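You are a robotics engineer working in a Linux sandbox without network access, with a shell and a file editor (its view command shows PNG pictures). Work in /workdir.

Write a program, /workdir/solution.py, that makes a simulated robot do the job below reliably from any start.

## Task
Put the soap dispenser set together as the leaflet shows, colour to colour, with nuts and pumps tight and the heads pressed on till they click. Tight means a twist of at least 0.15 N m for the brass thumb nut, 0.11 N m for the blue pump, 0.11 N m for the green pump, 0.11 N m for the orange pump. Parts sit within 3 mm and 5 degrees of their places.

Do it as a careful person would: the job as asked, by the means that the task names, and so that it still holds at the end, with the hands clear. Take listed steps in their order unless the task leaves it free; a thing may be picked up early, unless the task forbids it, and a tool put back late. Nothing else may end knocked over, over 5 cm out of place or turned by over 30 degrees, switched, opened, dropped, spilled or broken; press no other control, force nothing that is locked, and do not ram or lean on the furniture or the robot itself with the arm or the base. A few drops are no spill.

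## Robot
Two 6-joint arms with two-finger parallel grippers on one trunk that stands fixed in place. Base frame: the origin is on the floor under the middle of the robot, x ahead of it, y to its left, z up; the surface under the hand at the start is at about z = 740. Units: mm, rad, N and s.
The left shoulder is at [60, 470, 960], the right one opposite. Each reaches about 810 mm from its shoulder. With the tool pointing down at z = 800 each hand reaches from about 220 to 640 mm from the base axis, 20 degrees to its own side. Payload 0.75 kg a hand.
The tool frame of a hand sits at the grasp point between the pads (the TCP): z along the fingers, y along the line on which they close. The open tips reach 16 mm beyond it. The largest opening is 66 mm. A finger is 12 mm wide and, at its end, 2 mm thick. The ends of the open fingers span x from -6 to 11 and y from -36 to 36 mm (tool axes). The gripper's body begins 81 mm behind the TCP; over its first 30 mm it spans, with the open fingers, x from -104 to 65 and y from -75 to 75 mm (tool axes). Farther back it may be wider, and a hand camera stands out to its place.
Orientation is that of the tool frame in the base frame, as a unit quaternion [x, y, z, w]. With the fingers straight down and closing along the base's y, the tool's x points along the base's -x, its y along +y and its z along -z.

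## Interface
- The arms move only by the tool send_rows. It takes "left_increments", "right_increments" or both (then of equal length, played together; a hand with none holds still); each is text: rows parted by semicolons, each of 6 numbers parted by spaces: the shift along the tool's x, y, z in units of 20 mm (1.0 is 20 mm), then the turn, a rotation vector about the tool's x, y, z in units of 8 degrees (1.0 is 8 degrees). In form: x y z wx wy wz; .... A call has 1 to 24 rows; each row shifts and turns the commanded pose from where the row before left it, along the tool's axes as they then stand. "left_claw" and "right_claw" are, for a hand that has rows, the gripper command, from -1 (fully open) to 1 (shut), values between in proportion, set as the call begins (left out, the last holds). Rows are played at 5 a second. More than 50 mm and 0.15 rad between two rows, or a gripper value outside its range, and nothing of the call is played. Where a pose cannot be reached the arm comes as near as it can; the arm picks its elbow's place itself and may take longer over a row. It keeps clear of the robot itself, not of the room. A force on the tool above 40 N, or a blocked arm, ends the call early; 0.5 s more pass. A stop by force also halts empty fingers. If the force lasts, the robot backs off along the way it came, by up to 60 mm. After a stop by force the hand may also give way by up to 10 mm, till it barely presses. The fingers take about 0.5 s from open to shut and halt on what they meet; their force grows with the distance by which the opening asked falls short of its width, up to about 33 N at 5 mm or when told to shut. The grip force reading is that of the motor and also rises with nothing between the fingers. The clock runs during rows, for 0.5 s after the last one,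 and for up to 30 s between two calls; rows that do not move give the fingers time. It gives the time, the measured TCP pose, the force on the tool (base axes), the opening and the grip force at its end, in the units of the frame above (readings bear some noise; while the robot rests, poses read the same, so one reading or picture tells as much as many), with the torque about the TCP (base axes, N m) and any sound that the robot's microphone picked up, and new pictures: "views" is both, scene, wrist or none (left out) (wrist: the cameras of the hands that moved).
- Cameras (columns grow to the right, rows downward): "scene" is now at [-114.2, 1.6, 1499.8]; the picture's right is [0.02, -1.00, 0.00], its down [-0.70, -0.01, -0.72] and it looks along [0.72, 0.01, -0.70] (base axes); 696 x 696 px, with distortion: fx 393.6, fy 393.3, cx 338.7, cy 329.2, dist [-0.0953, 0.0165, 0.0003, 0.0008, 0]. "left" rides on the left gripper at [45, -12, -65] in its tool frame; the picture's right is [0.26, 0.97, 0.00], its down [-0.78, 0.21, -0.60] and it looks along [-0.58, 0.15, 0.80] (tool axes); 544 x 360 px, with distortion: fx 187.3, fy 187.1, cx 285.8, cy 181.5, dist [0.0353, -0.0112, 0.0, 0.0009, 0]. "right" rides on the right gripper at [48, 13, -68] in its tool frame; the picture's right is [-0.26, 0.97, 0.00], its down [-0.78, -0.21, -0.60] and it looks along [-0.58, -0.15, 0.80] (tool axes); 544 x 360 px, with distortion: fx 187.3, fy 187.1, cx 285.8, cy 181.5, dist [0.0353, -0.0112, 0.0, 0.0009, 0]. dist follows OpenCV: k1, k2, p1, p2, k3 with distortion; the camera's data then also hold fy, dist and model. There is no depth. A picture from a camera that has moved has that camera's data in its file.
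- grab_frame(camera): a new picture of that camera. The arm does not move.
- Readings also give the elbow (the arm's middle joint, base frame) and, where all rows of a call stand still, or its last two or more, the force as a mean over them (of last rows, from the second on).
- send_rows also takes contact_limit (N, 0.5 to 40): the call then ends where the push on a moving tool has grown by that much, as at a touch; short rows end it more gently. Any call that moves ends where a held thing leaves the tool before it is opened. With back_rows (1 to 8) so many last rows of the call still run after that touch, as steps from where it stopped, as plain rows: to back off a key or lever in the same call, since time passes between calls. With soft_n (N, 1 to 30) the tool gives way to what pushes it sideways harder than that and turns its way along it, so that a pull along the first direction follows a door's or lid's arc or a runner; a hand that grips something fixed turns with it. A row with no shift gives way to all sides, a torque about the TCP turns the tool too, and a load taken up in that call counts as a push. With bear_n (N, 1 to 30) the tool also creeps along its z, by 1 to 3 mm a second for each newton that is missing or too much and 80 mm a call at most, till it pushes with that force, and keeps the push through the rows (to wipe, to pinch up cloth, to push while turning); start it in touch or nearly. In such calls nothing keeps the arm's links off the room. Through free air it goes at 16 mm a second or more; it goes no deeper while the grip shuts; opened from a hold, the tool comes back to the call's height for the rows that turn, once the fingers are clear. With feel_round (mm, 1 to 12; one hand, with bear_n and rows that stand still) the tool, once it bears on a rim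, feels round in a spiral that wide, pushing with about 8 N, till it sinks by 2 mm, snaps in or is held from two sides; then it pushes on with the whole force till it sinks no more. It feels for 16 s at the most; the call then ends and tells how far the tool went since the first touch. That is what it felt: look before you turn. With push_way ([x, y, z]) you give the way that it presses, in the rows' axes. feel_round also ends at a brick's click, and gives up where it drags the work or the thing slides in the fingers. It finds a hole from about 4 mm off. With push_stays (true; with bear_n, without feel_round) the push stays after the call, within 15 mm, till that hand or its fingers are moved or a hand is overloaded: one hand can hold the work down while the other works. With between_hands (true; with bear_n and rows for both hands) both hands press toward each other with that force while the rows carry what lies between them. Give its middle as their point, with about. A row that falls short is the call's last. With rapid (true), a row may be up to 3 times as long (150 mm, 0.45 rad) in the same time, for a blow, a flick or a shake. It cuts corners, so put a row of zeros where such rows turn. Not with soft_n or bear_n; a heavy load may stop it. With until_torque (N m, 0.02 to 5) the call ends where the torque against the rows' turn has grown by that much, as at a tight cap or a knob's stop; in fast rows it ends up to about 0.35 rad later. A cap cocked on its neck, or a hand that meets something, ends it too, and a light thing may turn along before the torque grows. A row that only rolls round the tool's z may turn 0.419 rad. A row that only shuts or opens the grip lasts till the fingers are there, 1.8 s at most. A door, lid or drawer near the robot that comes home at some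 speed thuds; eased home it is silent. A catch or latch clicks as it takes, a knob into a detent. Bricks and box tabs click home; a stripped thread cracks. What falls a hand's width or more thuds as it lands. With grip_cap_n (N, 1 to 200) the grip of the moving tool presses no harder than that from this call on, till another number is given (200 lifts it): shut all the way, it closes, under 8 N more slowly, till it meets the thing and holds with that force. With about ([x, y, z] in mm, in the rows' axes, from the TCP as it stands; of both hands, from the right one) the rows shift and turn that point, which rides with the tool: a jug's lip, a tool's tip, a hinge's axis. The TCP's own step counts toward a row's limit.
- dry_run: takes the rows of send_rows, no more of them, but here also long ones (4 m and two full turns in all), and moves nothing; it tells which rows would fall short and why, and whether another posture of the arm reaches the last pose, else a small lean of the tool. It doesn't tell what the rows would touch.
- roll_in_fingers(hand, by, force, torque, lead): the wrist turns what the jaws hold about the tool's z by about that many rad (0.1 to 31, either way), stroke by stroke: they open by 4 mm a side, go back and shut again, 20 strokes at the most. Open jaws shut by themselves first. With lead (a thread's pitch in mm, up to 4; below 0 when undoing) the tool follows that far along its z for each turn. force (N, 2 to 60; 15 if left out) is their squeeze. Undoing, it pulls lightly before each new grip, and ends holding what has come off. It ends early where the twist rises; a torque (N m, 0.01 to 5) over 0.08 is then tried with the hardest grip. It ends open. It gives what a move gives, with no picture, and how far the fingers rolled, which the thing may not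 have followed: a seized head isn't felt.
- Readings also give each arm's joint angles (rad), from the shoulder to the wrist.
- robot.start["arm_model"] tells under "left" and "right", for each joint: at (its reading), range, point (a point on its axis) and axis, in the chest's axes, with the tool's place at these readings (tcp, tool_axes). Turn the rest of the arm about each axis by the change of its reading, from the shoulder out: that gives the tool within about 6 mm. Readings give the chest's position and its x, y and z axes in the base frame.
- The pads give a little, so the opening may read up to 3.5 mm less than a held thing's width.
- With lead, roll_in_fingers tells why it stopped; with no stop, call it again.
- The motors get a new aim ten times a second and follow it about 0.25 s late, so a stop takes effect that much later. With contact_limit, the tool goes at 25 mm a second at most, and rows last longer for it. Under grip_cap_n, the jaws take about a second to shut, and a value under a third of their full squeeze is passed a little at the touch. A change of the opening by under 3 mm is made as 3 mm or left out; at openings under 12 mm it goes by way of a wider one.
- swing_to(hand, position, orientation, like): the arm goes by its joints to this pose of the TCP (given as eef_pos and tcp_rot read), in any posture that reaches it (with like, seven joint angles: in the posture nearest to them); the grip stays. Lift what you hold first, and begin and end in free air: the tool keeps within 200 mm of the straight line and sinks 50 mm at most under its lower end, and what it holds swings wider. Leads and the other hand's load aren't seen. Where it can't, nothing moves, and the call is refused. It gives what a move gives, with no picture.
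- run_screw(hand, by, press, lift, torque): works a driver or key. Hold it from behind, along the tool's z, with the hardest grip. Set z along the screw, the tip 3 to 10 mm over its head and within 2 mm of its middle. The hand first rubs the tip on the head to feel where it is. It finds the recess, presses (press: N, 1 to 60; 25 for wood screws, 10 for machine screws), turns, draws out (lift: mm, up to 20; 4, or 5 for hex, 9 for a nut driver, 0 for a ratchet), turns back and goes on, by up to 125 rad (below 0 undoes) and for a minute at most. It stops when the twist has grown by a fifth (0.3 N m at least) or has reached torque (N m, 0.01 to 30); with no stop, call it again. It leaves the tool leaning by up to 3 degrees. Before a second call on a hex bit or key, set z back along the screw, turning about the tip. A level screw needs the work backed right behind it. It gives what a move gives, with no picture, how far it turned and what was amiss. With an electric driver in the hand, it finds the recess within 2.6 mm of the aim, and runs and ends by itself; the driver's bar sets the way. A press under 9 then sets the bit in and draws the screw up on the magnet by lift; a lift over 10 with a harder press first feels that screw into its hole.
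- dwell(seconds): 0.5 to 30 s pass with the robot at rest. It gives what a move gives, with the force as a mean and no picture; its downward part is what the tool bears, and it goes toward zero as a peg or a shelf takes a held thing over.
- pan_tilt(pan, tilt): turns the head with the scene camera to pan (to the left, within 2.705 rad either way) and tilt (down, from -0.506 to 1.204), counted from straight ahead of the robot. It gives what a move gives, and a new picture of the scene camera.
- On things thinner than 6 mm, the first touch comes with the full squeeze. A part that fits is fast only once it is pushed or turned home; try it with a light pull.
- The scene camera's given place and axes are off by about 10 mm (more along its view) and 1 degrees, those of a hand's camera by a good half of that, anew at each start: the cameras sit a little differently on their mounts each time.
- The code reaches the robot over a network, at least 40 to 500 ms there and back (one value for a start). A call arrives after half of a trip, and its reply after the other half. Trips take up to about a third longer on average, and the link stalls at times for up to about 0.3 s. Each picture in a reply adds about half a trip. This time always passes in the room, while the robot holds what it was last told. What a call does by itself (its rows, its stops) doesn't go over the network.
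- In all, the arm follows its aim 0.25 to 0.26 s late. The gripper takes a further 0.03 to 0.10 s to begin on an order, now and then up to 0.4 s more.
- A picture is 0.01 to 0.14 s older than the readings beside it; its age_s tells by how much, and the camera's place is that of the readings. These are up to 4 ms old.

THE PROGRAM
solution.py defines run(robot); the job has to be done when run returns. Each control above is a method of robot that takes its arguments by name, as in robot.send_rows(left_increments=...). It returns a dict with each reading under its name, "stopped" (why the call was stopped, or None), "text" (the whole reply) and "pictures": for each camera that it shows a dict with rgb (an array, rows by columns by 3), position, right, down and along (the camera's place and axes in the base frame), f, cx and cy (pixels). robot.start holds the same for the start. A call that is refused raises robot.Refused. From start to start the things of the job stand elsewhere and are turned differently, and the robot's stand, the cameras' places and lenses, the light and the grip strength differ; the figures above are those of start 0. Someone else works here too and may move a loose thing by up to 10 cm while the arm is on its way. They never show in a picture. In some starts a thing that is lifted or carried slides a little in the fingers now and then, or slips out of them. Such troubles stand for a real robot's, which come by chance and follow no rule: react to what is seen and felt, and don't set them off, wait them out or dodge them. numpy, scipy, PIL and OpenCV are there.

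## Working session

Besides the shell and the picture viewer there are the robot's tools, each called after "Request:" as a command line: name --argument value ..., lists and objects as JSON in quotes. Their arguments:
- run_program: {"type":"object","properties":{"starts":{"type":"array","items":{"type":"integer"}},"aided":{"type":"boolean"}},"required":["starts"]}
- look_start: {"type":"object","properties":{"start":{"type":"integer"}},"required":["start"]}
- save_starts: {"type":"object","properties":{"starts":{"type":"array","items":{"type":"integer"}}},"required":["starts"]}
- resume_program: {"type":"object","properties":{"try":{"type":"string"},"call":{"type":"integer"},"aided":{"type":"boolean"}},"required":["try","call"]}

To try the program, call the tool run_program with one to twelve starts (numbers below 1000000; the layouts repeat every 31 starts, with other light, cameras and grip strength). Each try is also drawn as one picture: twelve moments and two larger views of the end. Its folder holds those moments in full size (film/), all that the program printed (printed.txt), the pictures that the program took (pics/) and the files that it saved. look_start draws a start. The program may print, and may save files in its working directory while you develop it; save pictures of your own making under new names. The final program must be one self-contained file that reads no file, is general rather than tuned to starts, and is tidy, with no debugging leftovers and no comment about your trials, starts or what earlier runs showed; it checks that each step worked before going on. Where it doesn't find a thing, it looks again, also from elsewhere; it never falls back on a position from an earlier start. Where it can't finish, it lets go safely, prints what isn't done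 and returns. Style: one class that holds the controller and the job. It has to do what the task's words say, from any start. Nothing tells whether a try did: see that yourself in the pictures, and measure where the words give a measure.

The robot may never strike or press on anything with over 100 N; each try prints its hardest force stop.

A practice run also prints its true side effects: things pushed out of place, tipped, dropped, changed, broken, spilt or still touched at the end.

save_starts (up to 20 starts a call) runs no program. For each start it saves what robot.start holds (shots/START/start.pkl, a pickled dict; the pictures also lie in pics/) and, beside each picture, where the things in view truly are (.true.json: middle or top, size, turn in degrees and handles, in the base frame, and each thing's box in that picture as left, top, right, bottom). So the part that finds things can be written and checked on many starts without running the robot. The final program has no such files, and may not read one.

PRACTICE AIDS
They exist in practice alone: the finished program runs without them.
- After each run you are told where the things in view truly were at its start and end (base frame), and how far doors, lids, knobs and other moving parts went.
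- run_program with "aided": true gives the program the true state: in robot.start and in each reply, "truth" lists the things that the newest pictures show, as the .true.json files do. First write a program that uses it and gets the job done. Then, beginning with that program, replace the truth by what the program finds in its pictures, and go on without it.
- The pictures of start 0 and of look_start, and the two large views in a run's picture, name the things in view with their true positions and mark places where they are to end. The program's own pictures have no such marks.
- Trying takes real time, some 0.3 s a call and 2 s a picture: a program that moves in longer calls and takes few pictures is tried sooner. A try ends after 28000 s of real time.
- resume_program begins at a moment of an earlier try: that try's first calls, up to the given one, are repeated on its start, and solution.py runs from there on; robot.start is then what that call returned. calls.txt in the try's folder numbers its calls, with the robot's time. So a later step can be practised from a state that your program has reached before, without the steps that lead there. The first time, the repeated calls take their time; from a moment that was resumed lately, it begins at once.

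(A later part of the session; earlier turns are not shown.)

Request:
run_program --starts '[370,371,372,373,374,375,376,377]'

```text
start 370: the program ran to its end; ended at 2675 s after 1218 calls; force stops 0; side effects: none; picture: runs/082_start370/film.png
truly, at the start (base frame, mm): neck bar middle [286.0, 48.0, 759.0], turned -83.0 degrees; blue dispenser bottle middle [488.0, 226.0, 800.0], turned 37.0 degrees; green dispenser bottle middle [325.0, 275.0, 800.0], turned 78.0 degrees; orange dispenser bottle middle [377.0, 437.0, 800.0], turned 128.0 degrees; brass thumb nut middle [378.0, 64.0, 748.0], turned -110.0 degrees; brass thumb nut middle [539.0, 373.0, 748.0], turned 127.0 degrees; blue pump middle [459.0, -509.0, 754.0], turned 148.0 degrees; blue pump head middle [275.0, -301.0, 751.0], turned 12.0 degrees; green pump middle [571.0, 32.0, 754.0], turned -88.0 degrees; green pump head middle [385.0, -123.0, 751.0], turned -72.0 degrees; orange pump middle [577.0, -329.0, 754.0], turned 3.0 degrees; orange pump head middle [570.0, -114.0, 751.0], turned 133.0 degrees; bar rest middle [286.0, 48.0, 748.0], turned -83.0 degrees; peg board middle [348.0, -310.0, 752.0], turned -90.0 degrees; dispenser stand middle [468.0, 0.0, 803.0], turned -90.0 degrees; pump holder middle [454.0, -365.0, 794.0], turned -101.0 degrees
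truly, at the end (base frame, mm): neck bar middle [469.0, 2.0, 850.0], turned -90.0 degrees; blue dispenser bottle middle [468.0, 87.0, 810.0], turned 92.0 degrees; green dispenser bottle middle [467.0, 2.0, 810.0], turned -90.0 degrees; orange dispenser bottle middle [468.0, -84.0, 810.0], turned -89.0 degrees; brass thumb nut middle [467.0, -142.0, 862.0], turned 125.0 degrees; brass thumb nut middle [468.0, 144.0, 862.0], turned 50.0 degrees; blue pump middle [468.0, 87.0, 826.0], turned 24.0 degrees; blue pump head middle [457.0, 87.0, 894.0], turned -89.0 degrees; green pump middle [467.0, 2.0, 826.0], turned 10.0 degrees; green pump head middle [456.0, 2.0, 893.0], turned -90.0 degrees; orange pump middle [468.0, -84.0, 826.0], turned -18.0 degrees; orange pump head middle [456.0, -83.0, 893.0], turned -90.0 degrees; pump holder middle [454.0, -365.0, 794.0], turned -101.0 degrees
The set is put together.

start 371: the program ran to its end; ended at 2383 s after 1191 calls; force stops 0; side effects: none; picture: runs/082_start371/film.png
truly, at the start (base frame, mm): neck bar middle [290.0, -33.0, 759.0], turned -99.0 degrees; blue dispenser bottle middle [576.0, 315.0, 800.0], turned 164.0 degrees; green dispenser bottle middle [285.0, 233.0, 800.0], turned 129.0 degrees; orange dispenser bottle middle [496.0, 463.0, 800.0], turned 160.0 degrees; brass thumb nut middle [367.0, 196.0, 748.0], turned 114.0 degrees; brass thumb nut middle [471.0, 256.0, 748.0], turned 77.0 degrees; blue pump middle [528.0, -469.0, 754.0], turned 137.0 degrees; blue pump head middle [430.0, -457.0, 751.0], turned -30.0 degrees; green pump middle [461.0, -400.0, 754.0], turned -88.0 degrees; green pump head middle [286.0, -351.0, 751.0], turned 58.0 degrees; orange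 pump middle [227.0, -209.0, 754.0], turned 88.0 degrees; orange pump head middle [552.0, -207.0, 751.0], turned -2.0 degrees; pump holder middle [518.0, -395.0, 794.0], turned -102.0 degrees; peg board middle [333.0, -338.0, 752.0], turned -102.0 degrees; bar rest middle [290.0, -33.0, 748.0], turned -99.0 degrees; dispenser stand middle [468.0, -50.0, 803.0], turned -90.0 degrees
truly, at the end (base frame, mm): neck bar middle [465.0, -50.0, 850.0], turned -88.0 degrees; blue dispenser bottle middle [462.0, 34.0, 810.0], turned 93.0 degrees; green dispenser bottle middle [466.0, -49.0, 810.0], turned 93.0 degrees; orange dispenser bottle middle [468.0, -135.0, 810.0], turned 93.0 degrees; brass thumb nut middle [469.0, -193.0, 862.0], turned -60.0 degrees; brass thumb nut middle [462.0, 93.0, 862.0], turned 15.0 degrees; blue pump middle [462.0, 34.0, 826.0], turned 3.0 degrees; blue pump head middle [451.0, 34.0, 893.0], turned -88.0 degrees; green pump middle [466.0, -49.0, 826.0], turned -16.0 degrees; green pump head middle [455.0, -50.0, 893.0], turned -88.0 degrees; orange pump middle [468.0, -135.0, 826.0], turned -6.0 degrees; orange pump head middle [456.0, -135.0, 893.0], turned -88.0 degrees; pump holder middle [518.0, -395.0, 794.0], turned -102.0 degrees
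The set is put together.

start 372: the program ran to its end; ended at 2705 s after 1615 calls; force stops 1, the hardest at 40 N; side effects: none; picture: runs/082_start372/film.png
truly, at the start (base frame, mm): neck bar middle [389.0, 44.0, 759.0], turned -93.0 degrees; blue dispenser bottle middle [539.0, 517.0, 800.0], turned 118.0 degrees; green dispenser bottle middle [376.0, 280.0, 800.0], turned -103.0 degrees; orange dispenser bottle middle [583.0, 302.0, 800.0], turned 9.0 degrees; brass thumb nut middle [737.0, 486.0, 748.0], turned -136.0 degrees; brass thumb nut middle [388.0, 457.0, 748.0], turned 48.0 degrees; blue pump middle [567.0, -433.0, 754.0], turned -52.0 degrees; blue pump head middle [356.0, -324.0, 751.0], turned -108.0 degrees; green pump middle [696.0, -386.0, 754.0], turned 108.0 degrees; green pump head middle [579.0, -231.0, 751.0], turned -28.0 degrees; orange pump middle [716.0, -273.0, 754.0], turned 82.0 degrees; orange pump head middle [485.0, 55.0, 751.0], turned 49.0 degrees; bar rest middle [389.0, 44.0, 748.0], turned -93.0 degrees; peg board middle [521.0, -258.0, 752.0], turned -102.0 degrees; dispenser stand middle [568.0, 50.0, 803.0], turned -90.0 degrees
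truly, at the end (base frame, mm): neck bar middle [563.0, 48.0, 850.0], turned -91.0 degrees; blue dispenser bottle middle [565.0, 135.0, 810.0], turned 87.0 degrees; green dispenser bottle middle [563.0, 49.0, 810.0], turned -90.0 degrees; orange dispenser bottle middle [562.0, -35.0, 810.0], turned -90.0 degrees; brass thumb nut middle [566.0, 193.0, 862.0], turned 67.0 degrees; brass thumb nut middle [560.0, -93.0, 862.0], turned -120.0 degrees; blue pump middle [565.0, 135.0, 826.0], turned 19.0 degrees; blue pump head middle [554.0, 135.0, 894.0], turned -92.0 degrees; green pump middle [563.0, 49.0, 826.0], turned -14.0 degrees; green pump head middle [551.0, 50.0, 893.0], turned -91.0 degrees; orange pump middle [562.0, -35.0, 826.0], turned 1.0 degrees; orange pump head middle [550.0, -35.0, 893.0], turned -91.0 degrees
the fingers miss the right nut
the left arm stopped: stopped in row 9 (left hand): the force on the tool passed its limit at 40 N (the readings are from after the stop); the commanded pose is now the measured one
the right arm can't follow its way
the left arm has no free way
The set is put together.

start 373: the program ran to its end; ended at 2194 s after 1176 calls; force stops 0; side effects: none; picture: runs/082_start373/film.png
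truly, at the start (base frame, mm): neck bar middle [312.0, 213.0, 759.0], turned -93.0 degrees; blue dispenser bottle middle [466.0, 618.0, 800.0], turned -50.0 degrees; green dispenser bottle middle [600.0, 184.0, 800.0], turned -137.0 degrees; orange dispenser bottle middle [297.0, 453.0, 800.0], turned 111.0 degrees; brass thumb nut middle [384.0, 433.0, 748.0], turned -123.0 degrees; brass thumb nut middle [461.0, 496.0, 748.0], turned -165.0 degrees; blue pump middle [363.0, 79.0, 754.0], turned 106.0 degrees; blue pump head middle [579.0, 6.0, 751.0], turned -129.0 degrees; green pump middle [551.0, -62.0, 754.0], turned -143.0 degrees; green pump head middle [373.0, -166.0, 751.0], turned -20.0 degrees; orange pump middle [430.0, -138.0, 754.0], turned 173.0 degrees; orange pump head middle [363.0, -350.0, 751.0], turned 133.0 degrees; peg board middle [331.0, -99.0, 752.0], turned -93.0 degrees; dispenser stand middle [468.0, 100.0, 803.0], turned -90.0 degrees; bar rest middle [312.0, 213.0, 748.0], turned -93.0 degrees; pump holder middle [504.0, -235.0, 794.0], turned -92.0 degrees
truly, at the end (base frame, mm): neck bar middle [456.0, 108.0, 850.0], turned -94.0 degrees; blue dispenser bottle middle [462.0, 192.0, 810.0], turned -96.0 degrees; green dispenser bottle middle [457.0, 107.0, 810.0], turned -93.0 degrees; orange dispenser bottle middle [452.0, 21.0, 810.0], turned -94.0 degrees; brass thumb nut middle [447.0, -36.0, 862.0], turned -74.0 degrees; brass thumb nut middle [467.0, 249.0, 862.0], turned 129.0 degrees; blue pump middle [462.0, 192.0, 826.0], turned -12.0 degrees; blue pump head middle [451.0, 194.0, 893.0], turned -95.0 degrees; green pump middle [457.0, 107.0, 826.0], turned 29.0 degrees; green pump head middle [446.0, 107.0, 893.0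], turned -93.0 degrees; orange pump middle [452.0, 21.0, 826.0], turned 103.0 degrees; orange pump head middle [440.0, 22.0, 893.0], turned -95.0 degrees
The set is put together.

start 374: the program ran to its end; ended at 2175 s after 1070 calls; force stops 0; side effects: none; picture: runs/082_start374/film.png
truly, at the start (base frame, mm): neck bar middle [313.0, 50.0, 759.0], turned -90.0 degrees; blue dispenser bottle middle [396.0, 351.0, 800.0], turned 3.0 degrees; green dispenser bottle middle [271.0, 261.0, 800.0], turned -144.0 degrees; orange dispenser bottle middle [270.0, 388.0, 800.0], turned 152.0 degrees; brass thumb nut middle [453.0, 451.0, 748.0], turned -121.0 degrees; brass thumb nut middle [612.0, 96.0, 748.0], turned 17.0 degrees; blue pump middle [545.0, -73.0, 754.0], turned -104.0 degrees; blue pump head middle [264.0, -304.0, 751.0], turned -155.0 degrees; green pump middle [229.0, -151.0, 746.0], turned 72.0 degrees; green pump head middle [408.0, -236.0, 751.0], turned 3.0 degrees; orange pump middle [378.0, -113.0, 755.0], turned -130.0 degrees; orange pump head middle [386.0, 111.0, 751.0], turned -102.0 degrees; bar rest middle [313.0, 50.0, 748.0], turned -90.0 degrees; dispenser stand middle [468.0, 50.0, 803.0], turned -90.0 degrees; peg board middle [348.0, -260.0, 752.0], turned -90.0 degrees; pump holder middle [488.0, -270.0, 794.0], turned -90.0 degrees
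truly, at the end (base frame, mm): neck bar middle [470.0, 49.0, 850.0], turned -90.0 degrees; blue dispenser bottle middle [467.0, 136.0, 810.0], turned -92.0 degrees; green dispenser bottle middle [468.0, 50.0, 810.0], turned -89.0 degrees; orange dispenser bottle middle [468.0, -34.0, 810.0], turned -88.0 degrees; brass thumb nut middle [468.0, 193.0, 862.0], turned 170.0 degrees; brass thumb nut middle [469.0, -93.0, 862.0], turned -5.0 degrees; blue pump middle [467.0, 136.0, 826.0], turned 50.0 degrees; blue pump head middle [456.0, 135.0, 893.0], turned -89.0 degrees; green pump middle [468.0, 50.0, 826.0], turned -46.0 degrees; green pump head middle [456.0, 50.0, 893.0], turned -89.0 degrees; orange pump middle [468.0, -34.0, 826.0], turned -10.0 degrees; orange pump head middle [457.0, -34.0, 893.0], turned -90.0 degrees
The set is put together.

start 375: the program ran to its end; ended at 2385 s after 1302 calls; force stops 0; side effects: none; picture: runs/082_start375/film.png
truly, at the start (base frame, mm): neck bar middle [359.0, -2.0, 759.0], turned -85.0 degrees; blue dispenser bottle middle [385.0, 362.0, 800.0], turned 165.0 degrees; green dispenser bottle middle [291.0, 230.0, 800.0], turned -59.0 degrees; orange dispenser bottle middle [440.0, 453.0, 800.0], turned 100.0 degrees; brass thumb nut middle [561.0, 63.0, 748.0], turned -33.0 degrees; brass thumb nut middle [682.0, 298.0, 748.0], turned -1.0 degrees; blue pump middle [466.0, -445.0, 754.0], turned 159.0 degrees; blue pump head middle [312.0, -312.0, 751.0], turned 105.0 degrees; green pump middle [244.0, -137.0, 754.0], turned -105.0 degrees; green pump head middle [581.0, -299.0, 751.0], turned 99.0 degrees; orange pump middle [448.0, -371.0, 758.0], turned 114.0 degrees; orange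 pump head middle [358.0, -211.0, 751.0], turned 98.0 degrees; bar rest middle [359.0, -2.0, 748.0], turned -85.0 degrees; dispenser stand middle [468.0, 0.0, 803.0], turned -90.0 degrees; peg board middle [347.0, -324.0, 752.0], turned -88.0 degrees; pump holder middle [489.0, -335.0, 794.0], turned -86.0 degrees
truly, at the end (base frame, mm): neck bar middle [467.0, 0.0, 850.0], turned -90.0 degrees; blue dispenser bottle middle [465.0, 86.0, 810.0], turned 89.0 degrees; green dispenser bottle middle [466.0, 0.0, 810.0], turned -89.0 degrees; orange dispenser bottle middle [465.0, -84.0, 810.0], turned -88.0 degrees; brass thumb nut middle [466.0, -142.0, 862.0], turned -118.0 degrees; brass thumb nut middle [465.0, 144.0, 862.0], turned -38.0 degrees; blue pump middle [465.0, 86.0, 826.0], turned -9.0 degrees; blue pump head middle [454.0, 86.0, 894.0], turned -90.0 degrees; green pump middle [466.0, 0.0, 826.0], turned 3.0 degrees; green pump head middle [454.0, 0.0, 893.0], turned -89.0 degrees; orange pump middle [465.0, -84.0, 826.0], turned -54.0 degrees; orange pump head middle [453.0, -84.0, 893.0], turned -89.0 degrees; pump holder middle [489.0, -335.0, 794.0], turned -86.0 degrees
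the green bottle isn't as it was
there is no room to take the orange head that way
The set is put together.

start 376: the program ran to its end; ended at 4860 s after 2397 calls; force stops 16, the hardest at 40 N; side effects: none; picture: runs/082_start376/film.png
truly, at the start (base frame, mm): neck bar middle [344.0, 144.0, 759.0], turned -99.0 degrees; blue dispenser bottle middle [494.0, 442.0, 800.0], turned -137.0 degrees; green dispenser bottle middle [705.0, 491.0, 800.0], turned -24.0 degrees; orange dispenser bottle middle [356.0, 366.0, 800.0], turned -91.0 degrees; brass thumb nut middle [339.0, 460.0, 748.0], turned 77.0 degrees; brass thumb nut middle [478.0, 342.0, 748.0], turned 67.0 degrees; blue pump middle [703.0, -167.0, 754.0], turned 2.0 degrees; blue pump head middle [311.0, -130.0, 751.0], turned -20.0 degrees; green pump middle [668.0, -116.0, 753.0], turned -5.0 degrees; green pump head middle [313.0, -65.0, 751.0], turned 65.0 degrees; orange pump middle [441.0, 61.0, 754.0], turned 80.0 degrees; orange pump head middle [600.0, 20.0, 751.0], turned 48.0 degrees; peg board middle [398.0, -160.0, 752.0], turned -90.0 degrees; bar rest middle [344.0, 144.0, 748.0], turned -99.0 degrees; pump holder middle [589.0, -187.0, 794.0], turned -95.0 degrees; dispenser stand middle [518.0, 150.0, 803.0], turned -90.0 degrees
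truly, at the end (base frame, mm): neck bar middle [442.0, 294.0, 850.0], turned 104.0 degrees; blue dispenser bottle middle [422.0, 376.0, 810.0], turned -78.0 degrees; green dispenser bottle middle [443.0, 293.0, 810.0], turned -73.0 degrees; orange dispenser bottle middle [463.0, 211.0, 810.0], turned -73.0 degrees; brass thumb nut middle [408.0, 432.0, 862.0], turned -7.0 degrees; brass thumb nut middle [477.0, 155.0, 862.0], turned -12.0 degrees; blue pump middle [422.0, 376.0, 826.0], turned 23.0 degrees; blue pump head middle [411.0, 374.0, 894.0], turned -79.0 degrees; green pump middle [443.0, 293.0, 826.0], turned -5.0 degrees; green pump head middle [432.0, 290.0, 894.0], turned -75.0 degrees; orange pump middle [463.0, 211.0, 826.0], turned 23.0 degrees; orange pump head middle [634.0, 95.0, 748.0], turned 70.0 degrees
 on the tool passed its limit at 40 N (the readings are from after the stop); the commanded pose is now the measured one
the left arm stopped: stopped (left hand): the force on the tool passed its limit at 40 N (the readings are from after the stop); the commanded pose is now the measured one
the left arm stopped: stopped (left hand): the force on the tool passed its limit at 40 N (the readings are from after the stop); the commanded pose is now the measured one
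the left arm stopped: stopped (left hand): the force on the tool passed its limit at 40 N (the readings are from after the stop); the commanded pose is now the measured one
the left arm stopped: stopped (left hand): the force on the tool passed its limit at 40 N (the readings are from after the stop); the commanded pose is now the measured one
the left arm stopped: stopped (left hand): the force on the tool passed its limit at 40 N (the readings are from after the stop); the commanded pose is now the measured one
the left arm stopped: stopped (left hand): the force on the tool passed its limit at 40 N (the readings are from after the stop); the commanded pose is now the measured one
the left arm stopped: stopped (left hand): the force on the tool passed its limit at 40 N (the readings are from after the stop); the commanded pose is now the measured one
the left arm stopped: stopped (left hand): the force on the tool passed its limit at 40 N (the readings are from after the stop); the commanded pose is now the measured one
the left arm stopped: stopped (left hand): the force on the tool passed its limit at 40 N (the readings are from after the stop); the commanded pose is now the measured one
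the left arm stopped: stopped (left hand): the force on the tool passed its limit at 40 N (the readings are from after the stop); the commanded pose is now the measured one
the stand isn't as it was
the right arm has no free way
the right arm has no free way
the right arm has no free way
the right arm has no free way
the right arm has no free way
the right arm has no free way
the right arm has no free way
Not done: the left arm stopped: stopped (left hand): the force on the tool passed its limit at 40 N (the readings are from after the stop); the commanded pose is now the measured one; not fitted: orange head; the left arm stopped: stopped (left hand): the force on the tool passed its limit at 40 N (the readings are from after the stop); the commanded pose is now the measured one; the right arm has no free way

start 377: the program ran to its end; ended at 2249 s after 1262 calls; force stops 0; side effects: none; picture: runs/082_start377/film.png
truly, at the start (base frame, mm): neck bar middle [302.0, 144.0, 759.0], turned -76.0 degrees; blue dispenser bottle middle [430.0, 313.0, 800.0], turned 101.0 degrees; green dispenser bottle middle [545.0, 374.0, 800.0], turned 24.0 degrees; orange dispenser bottle middle [317.0, 514.0, 800.0], turned 99.0 degrees; brass thumb nut middle [264.0, 363.0, 748.0], turned 23.0 degrees; brass thumb nut middle [583.0, 161.0, 748.0], turned 94.0 degrees; blue pump middle [590.0, -279.0, 754.0], turned -127.0 degrees; blue pump head middle [393.0, -432.0, 751.0], turned 65.0 degrees; green pump middle [547.0, -63.0, 754.0], turned -102.0 degrees; green pump head middle [276.0, -195.0, 751.0], turned -87.0 degrees; orange pump middle [415.0, -189.0, 757.0], turned 178.0 degrees; orange pump head middle [255.0, -310.0, 751.0], turned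 -101.0 degrees; peg board middle [348.0, -260.0, 752.0], turned -90.0 degrees; bar rest middle [302.0, 144.0, 748.0], turned -76.0 degrees; dispenser stand middle [468.0, 50.0, 803.0], turned -90.0 degrees; pump holder middle [482.0, -301.0, 794.0], turned -92.0 degrees
truly, at the end (base frame, mm): neck bar middle [469.0, 50.0, 850.0], turned -90.0 degrees; blue dispenser bottle middle [467.0, 137.0, 810.0], turned 89.0 degrees; green dispenser bottle middle [468.0, 51.0, 810.0], turned -91.0 degrees; orange dispenser bottle middle [468.0, -34.0, 810.0], turned -88.0 degrees; brass thumb nut middle [468.0, 194.0, 862.0], turned 24.0 degrees; brass thumb nut middle [467.0, -92.0, 862.0], turned 101.0 degrees; blue pump middle [467.0, 137.0, 826.0], turned 26.0 degrees; blue pump head middle [456.0, 137.0, 894.0], turned -91.0 degrees; green pump middle [468.0, 51.0, 826.0], turned 22.0 degrees; green pump head middle [457.0, 50.0, 893.0], turned -89.0 degrees; orange pump middle [468.0, -34.0, 826.0], turned -21.0 degrees; orange pump head middle [456.0, -34.0, 893.0], turned -88.0 degrees
the left arm stopped: stopped in row 5 (left hand): the held thing left the tool; the commanded pose is now the measured one
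the stand isn't as it was
the left arm can't follow its way
The set is put together.
```

```bash
cd /workdir; cut -c1-110 runs/082_start376/printed.txt | uniq -c; ls runs/082_start376/film; cmp solution.py bak/solution_082.py && echo same
```

```text
      1 there is no room to take the blue pump that way
      1 the orange head isn't as it was
      3 the orange head can't be got at
      1 the right nut has slipped in the fingers
      1 the orange head can't be got at
      1 the left arm stopped: stopped in row 1 (left hand): the held thing left the tool; the commanded pose is now th
      1 the orange head can't be got at
      1 the blue bottle isn't as it was
      1 the left arm stopped: stopped in row 8 (left hand): the held thing left the tool; the commanded pose is now th
      1 the blue head has slipped in the fingers
      2 the left arm has no free way
     15 the left arm stopped: stopped (left hand): the force on the tool passed its limit at 40 N (the readings are fr
      1 the stand isn't as it was
      7 the right arm has no free way
      1 Not done: the left arm stopped: stopped (left hand): the force on the tool passed its limit at 40 N (the readi
00_0s.png
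01_73s.png
02_201s.png
03_425s.png
04_839s.png
05_1146s.png
06_1738s.png
07_2377s.png
08_2925s.png
09_3417s.png
10_4199s.png
11_4860s.png
same
```

View /workdir/runs/082_start376/film.png

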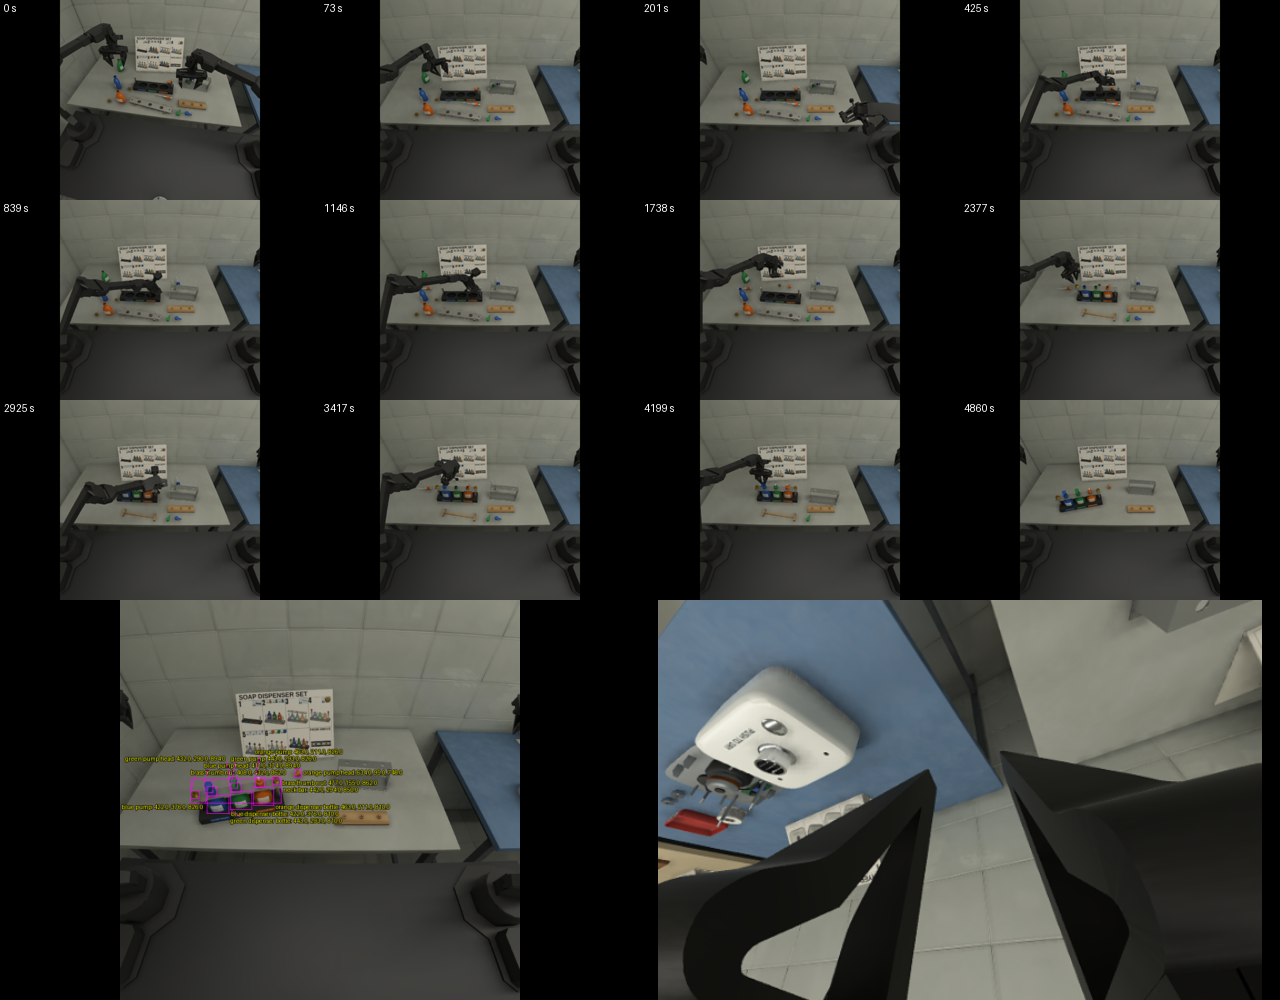

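```bash
cd /workdir && cmp solution.py bak/solution_082.py && echo same && python3 -m py_compile solution.py && echo compiles && grep -c '^class ' solution.py && wc -l solution.py && (grep -nE 'open\(|pickle|np\.load|imread|imwrite|"truth"' solution.py || echo 'no file access or truth use')
```

```text
same
compiles
1
2613 solution.py
no file access or truth use
```

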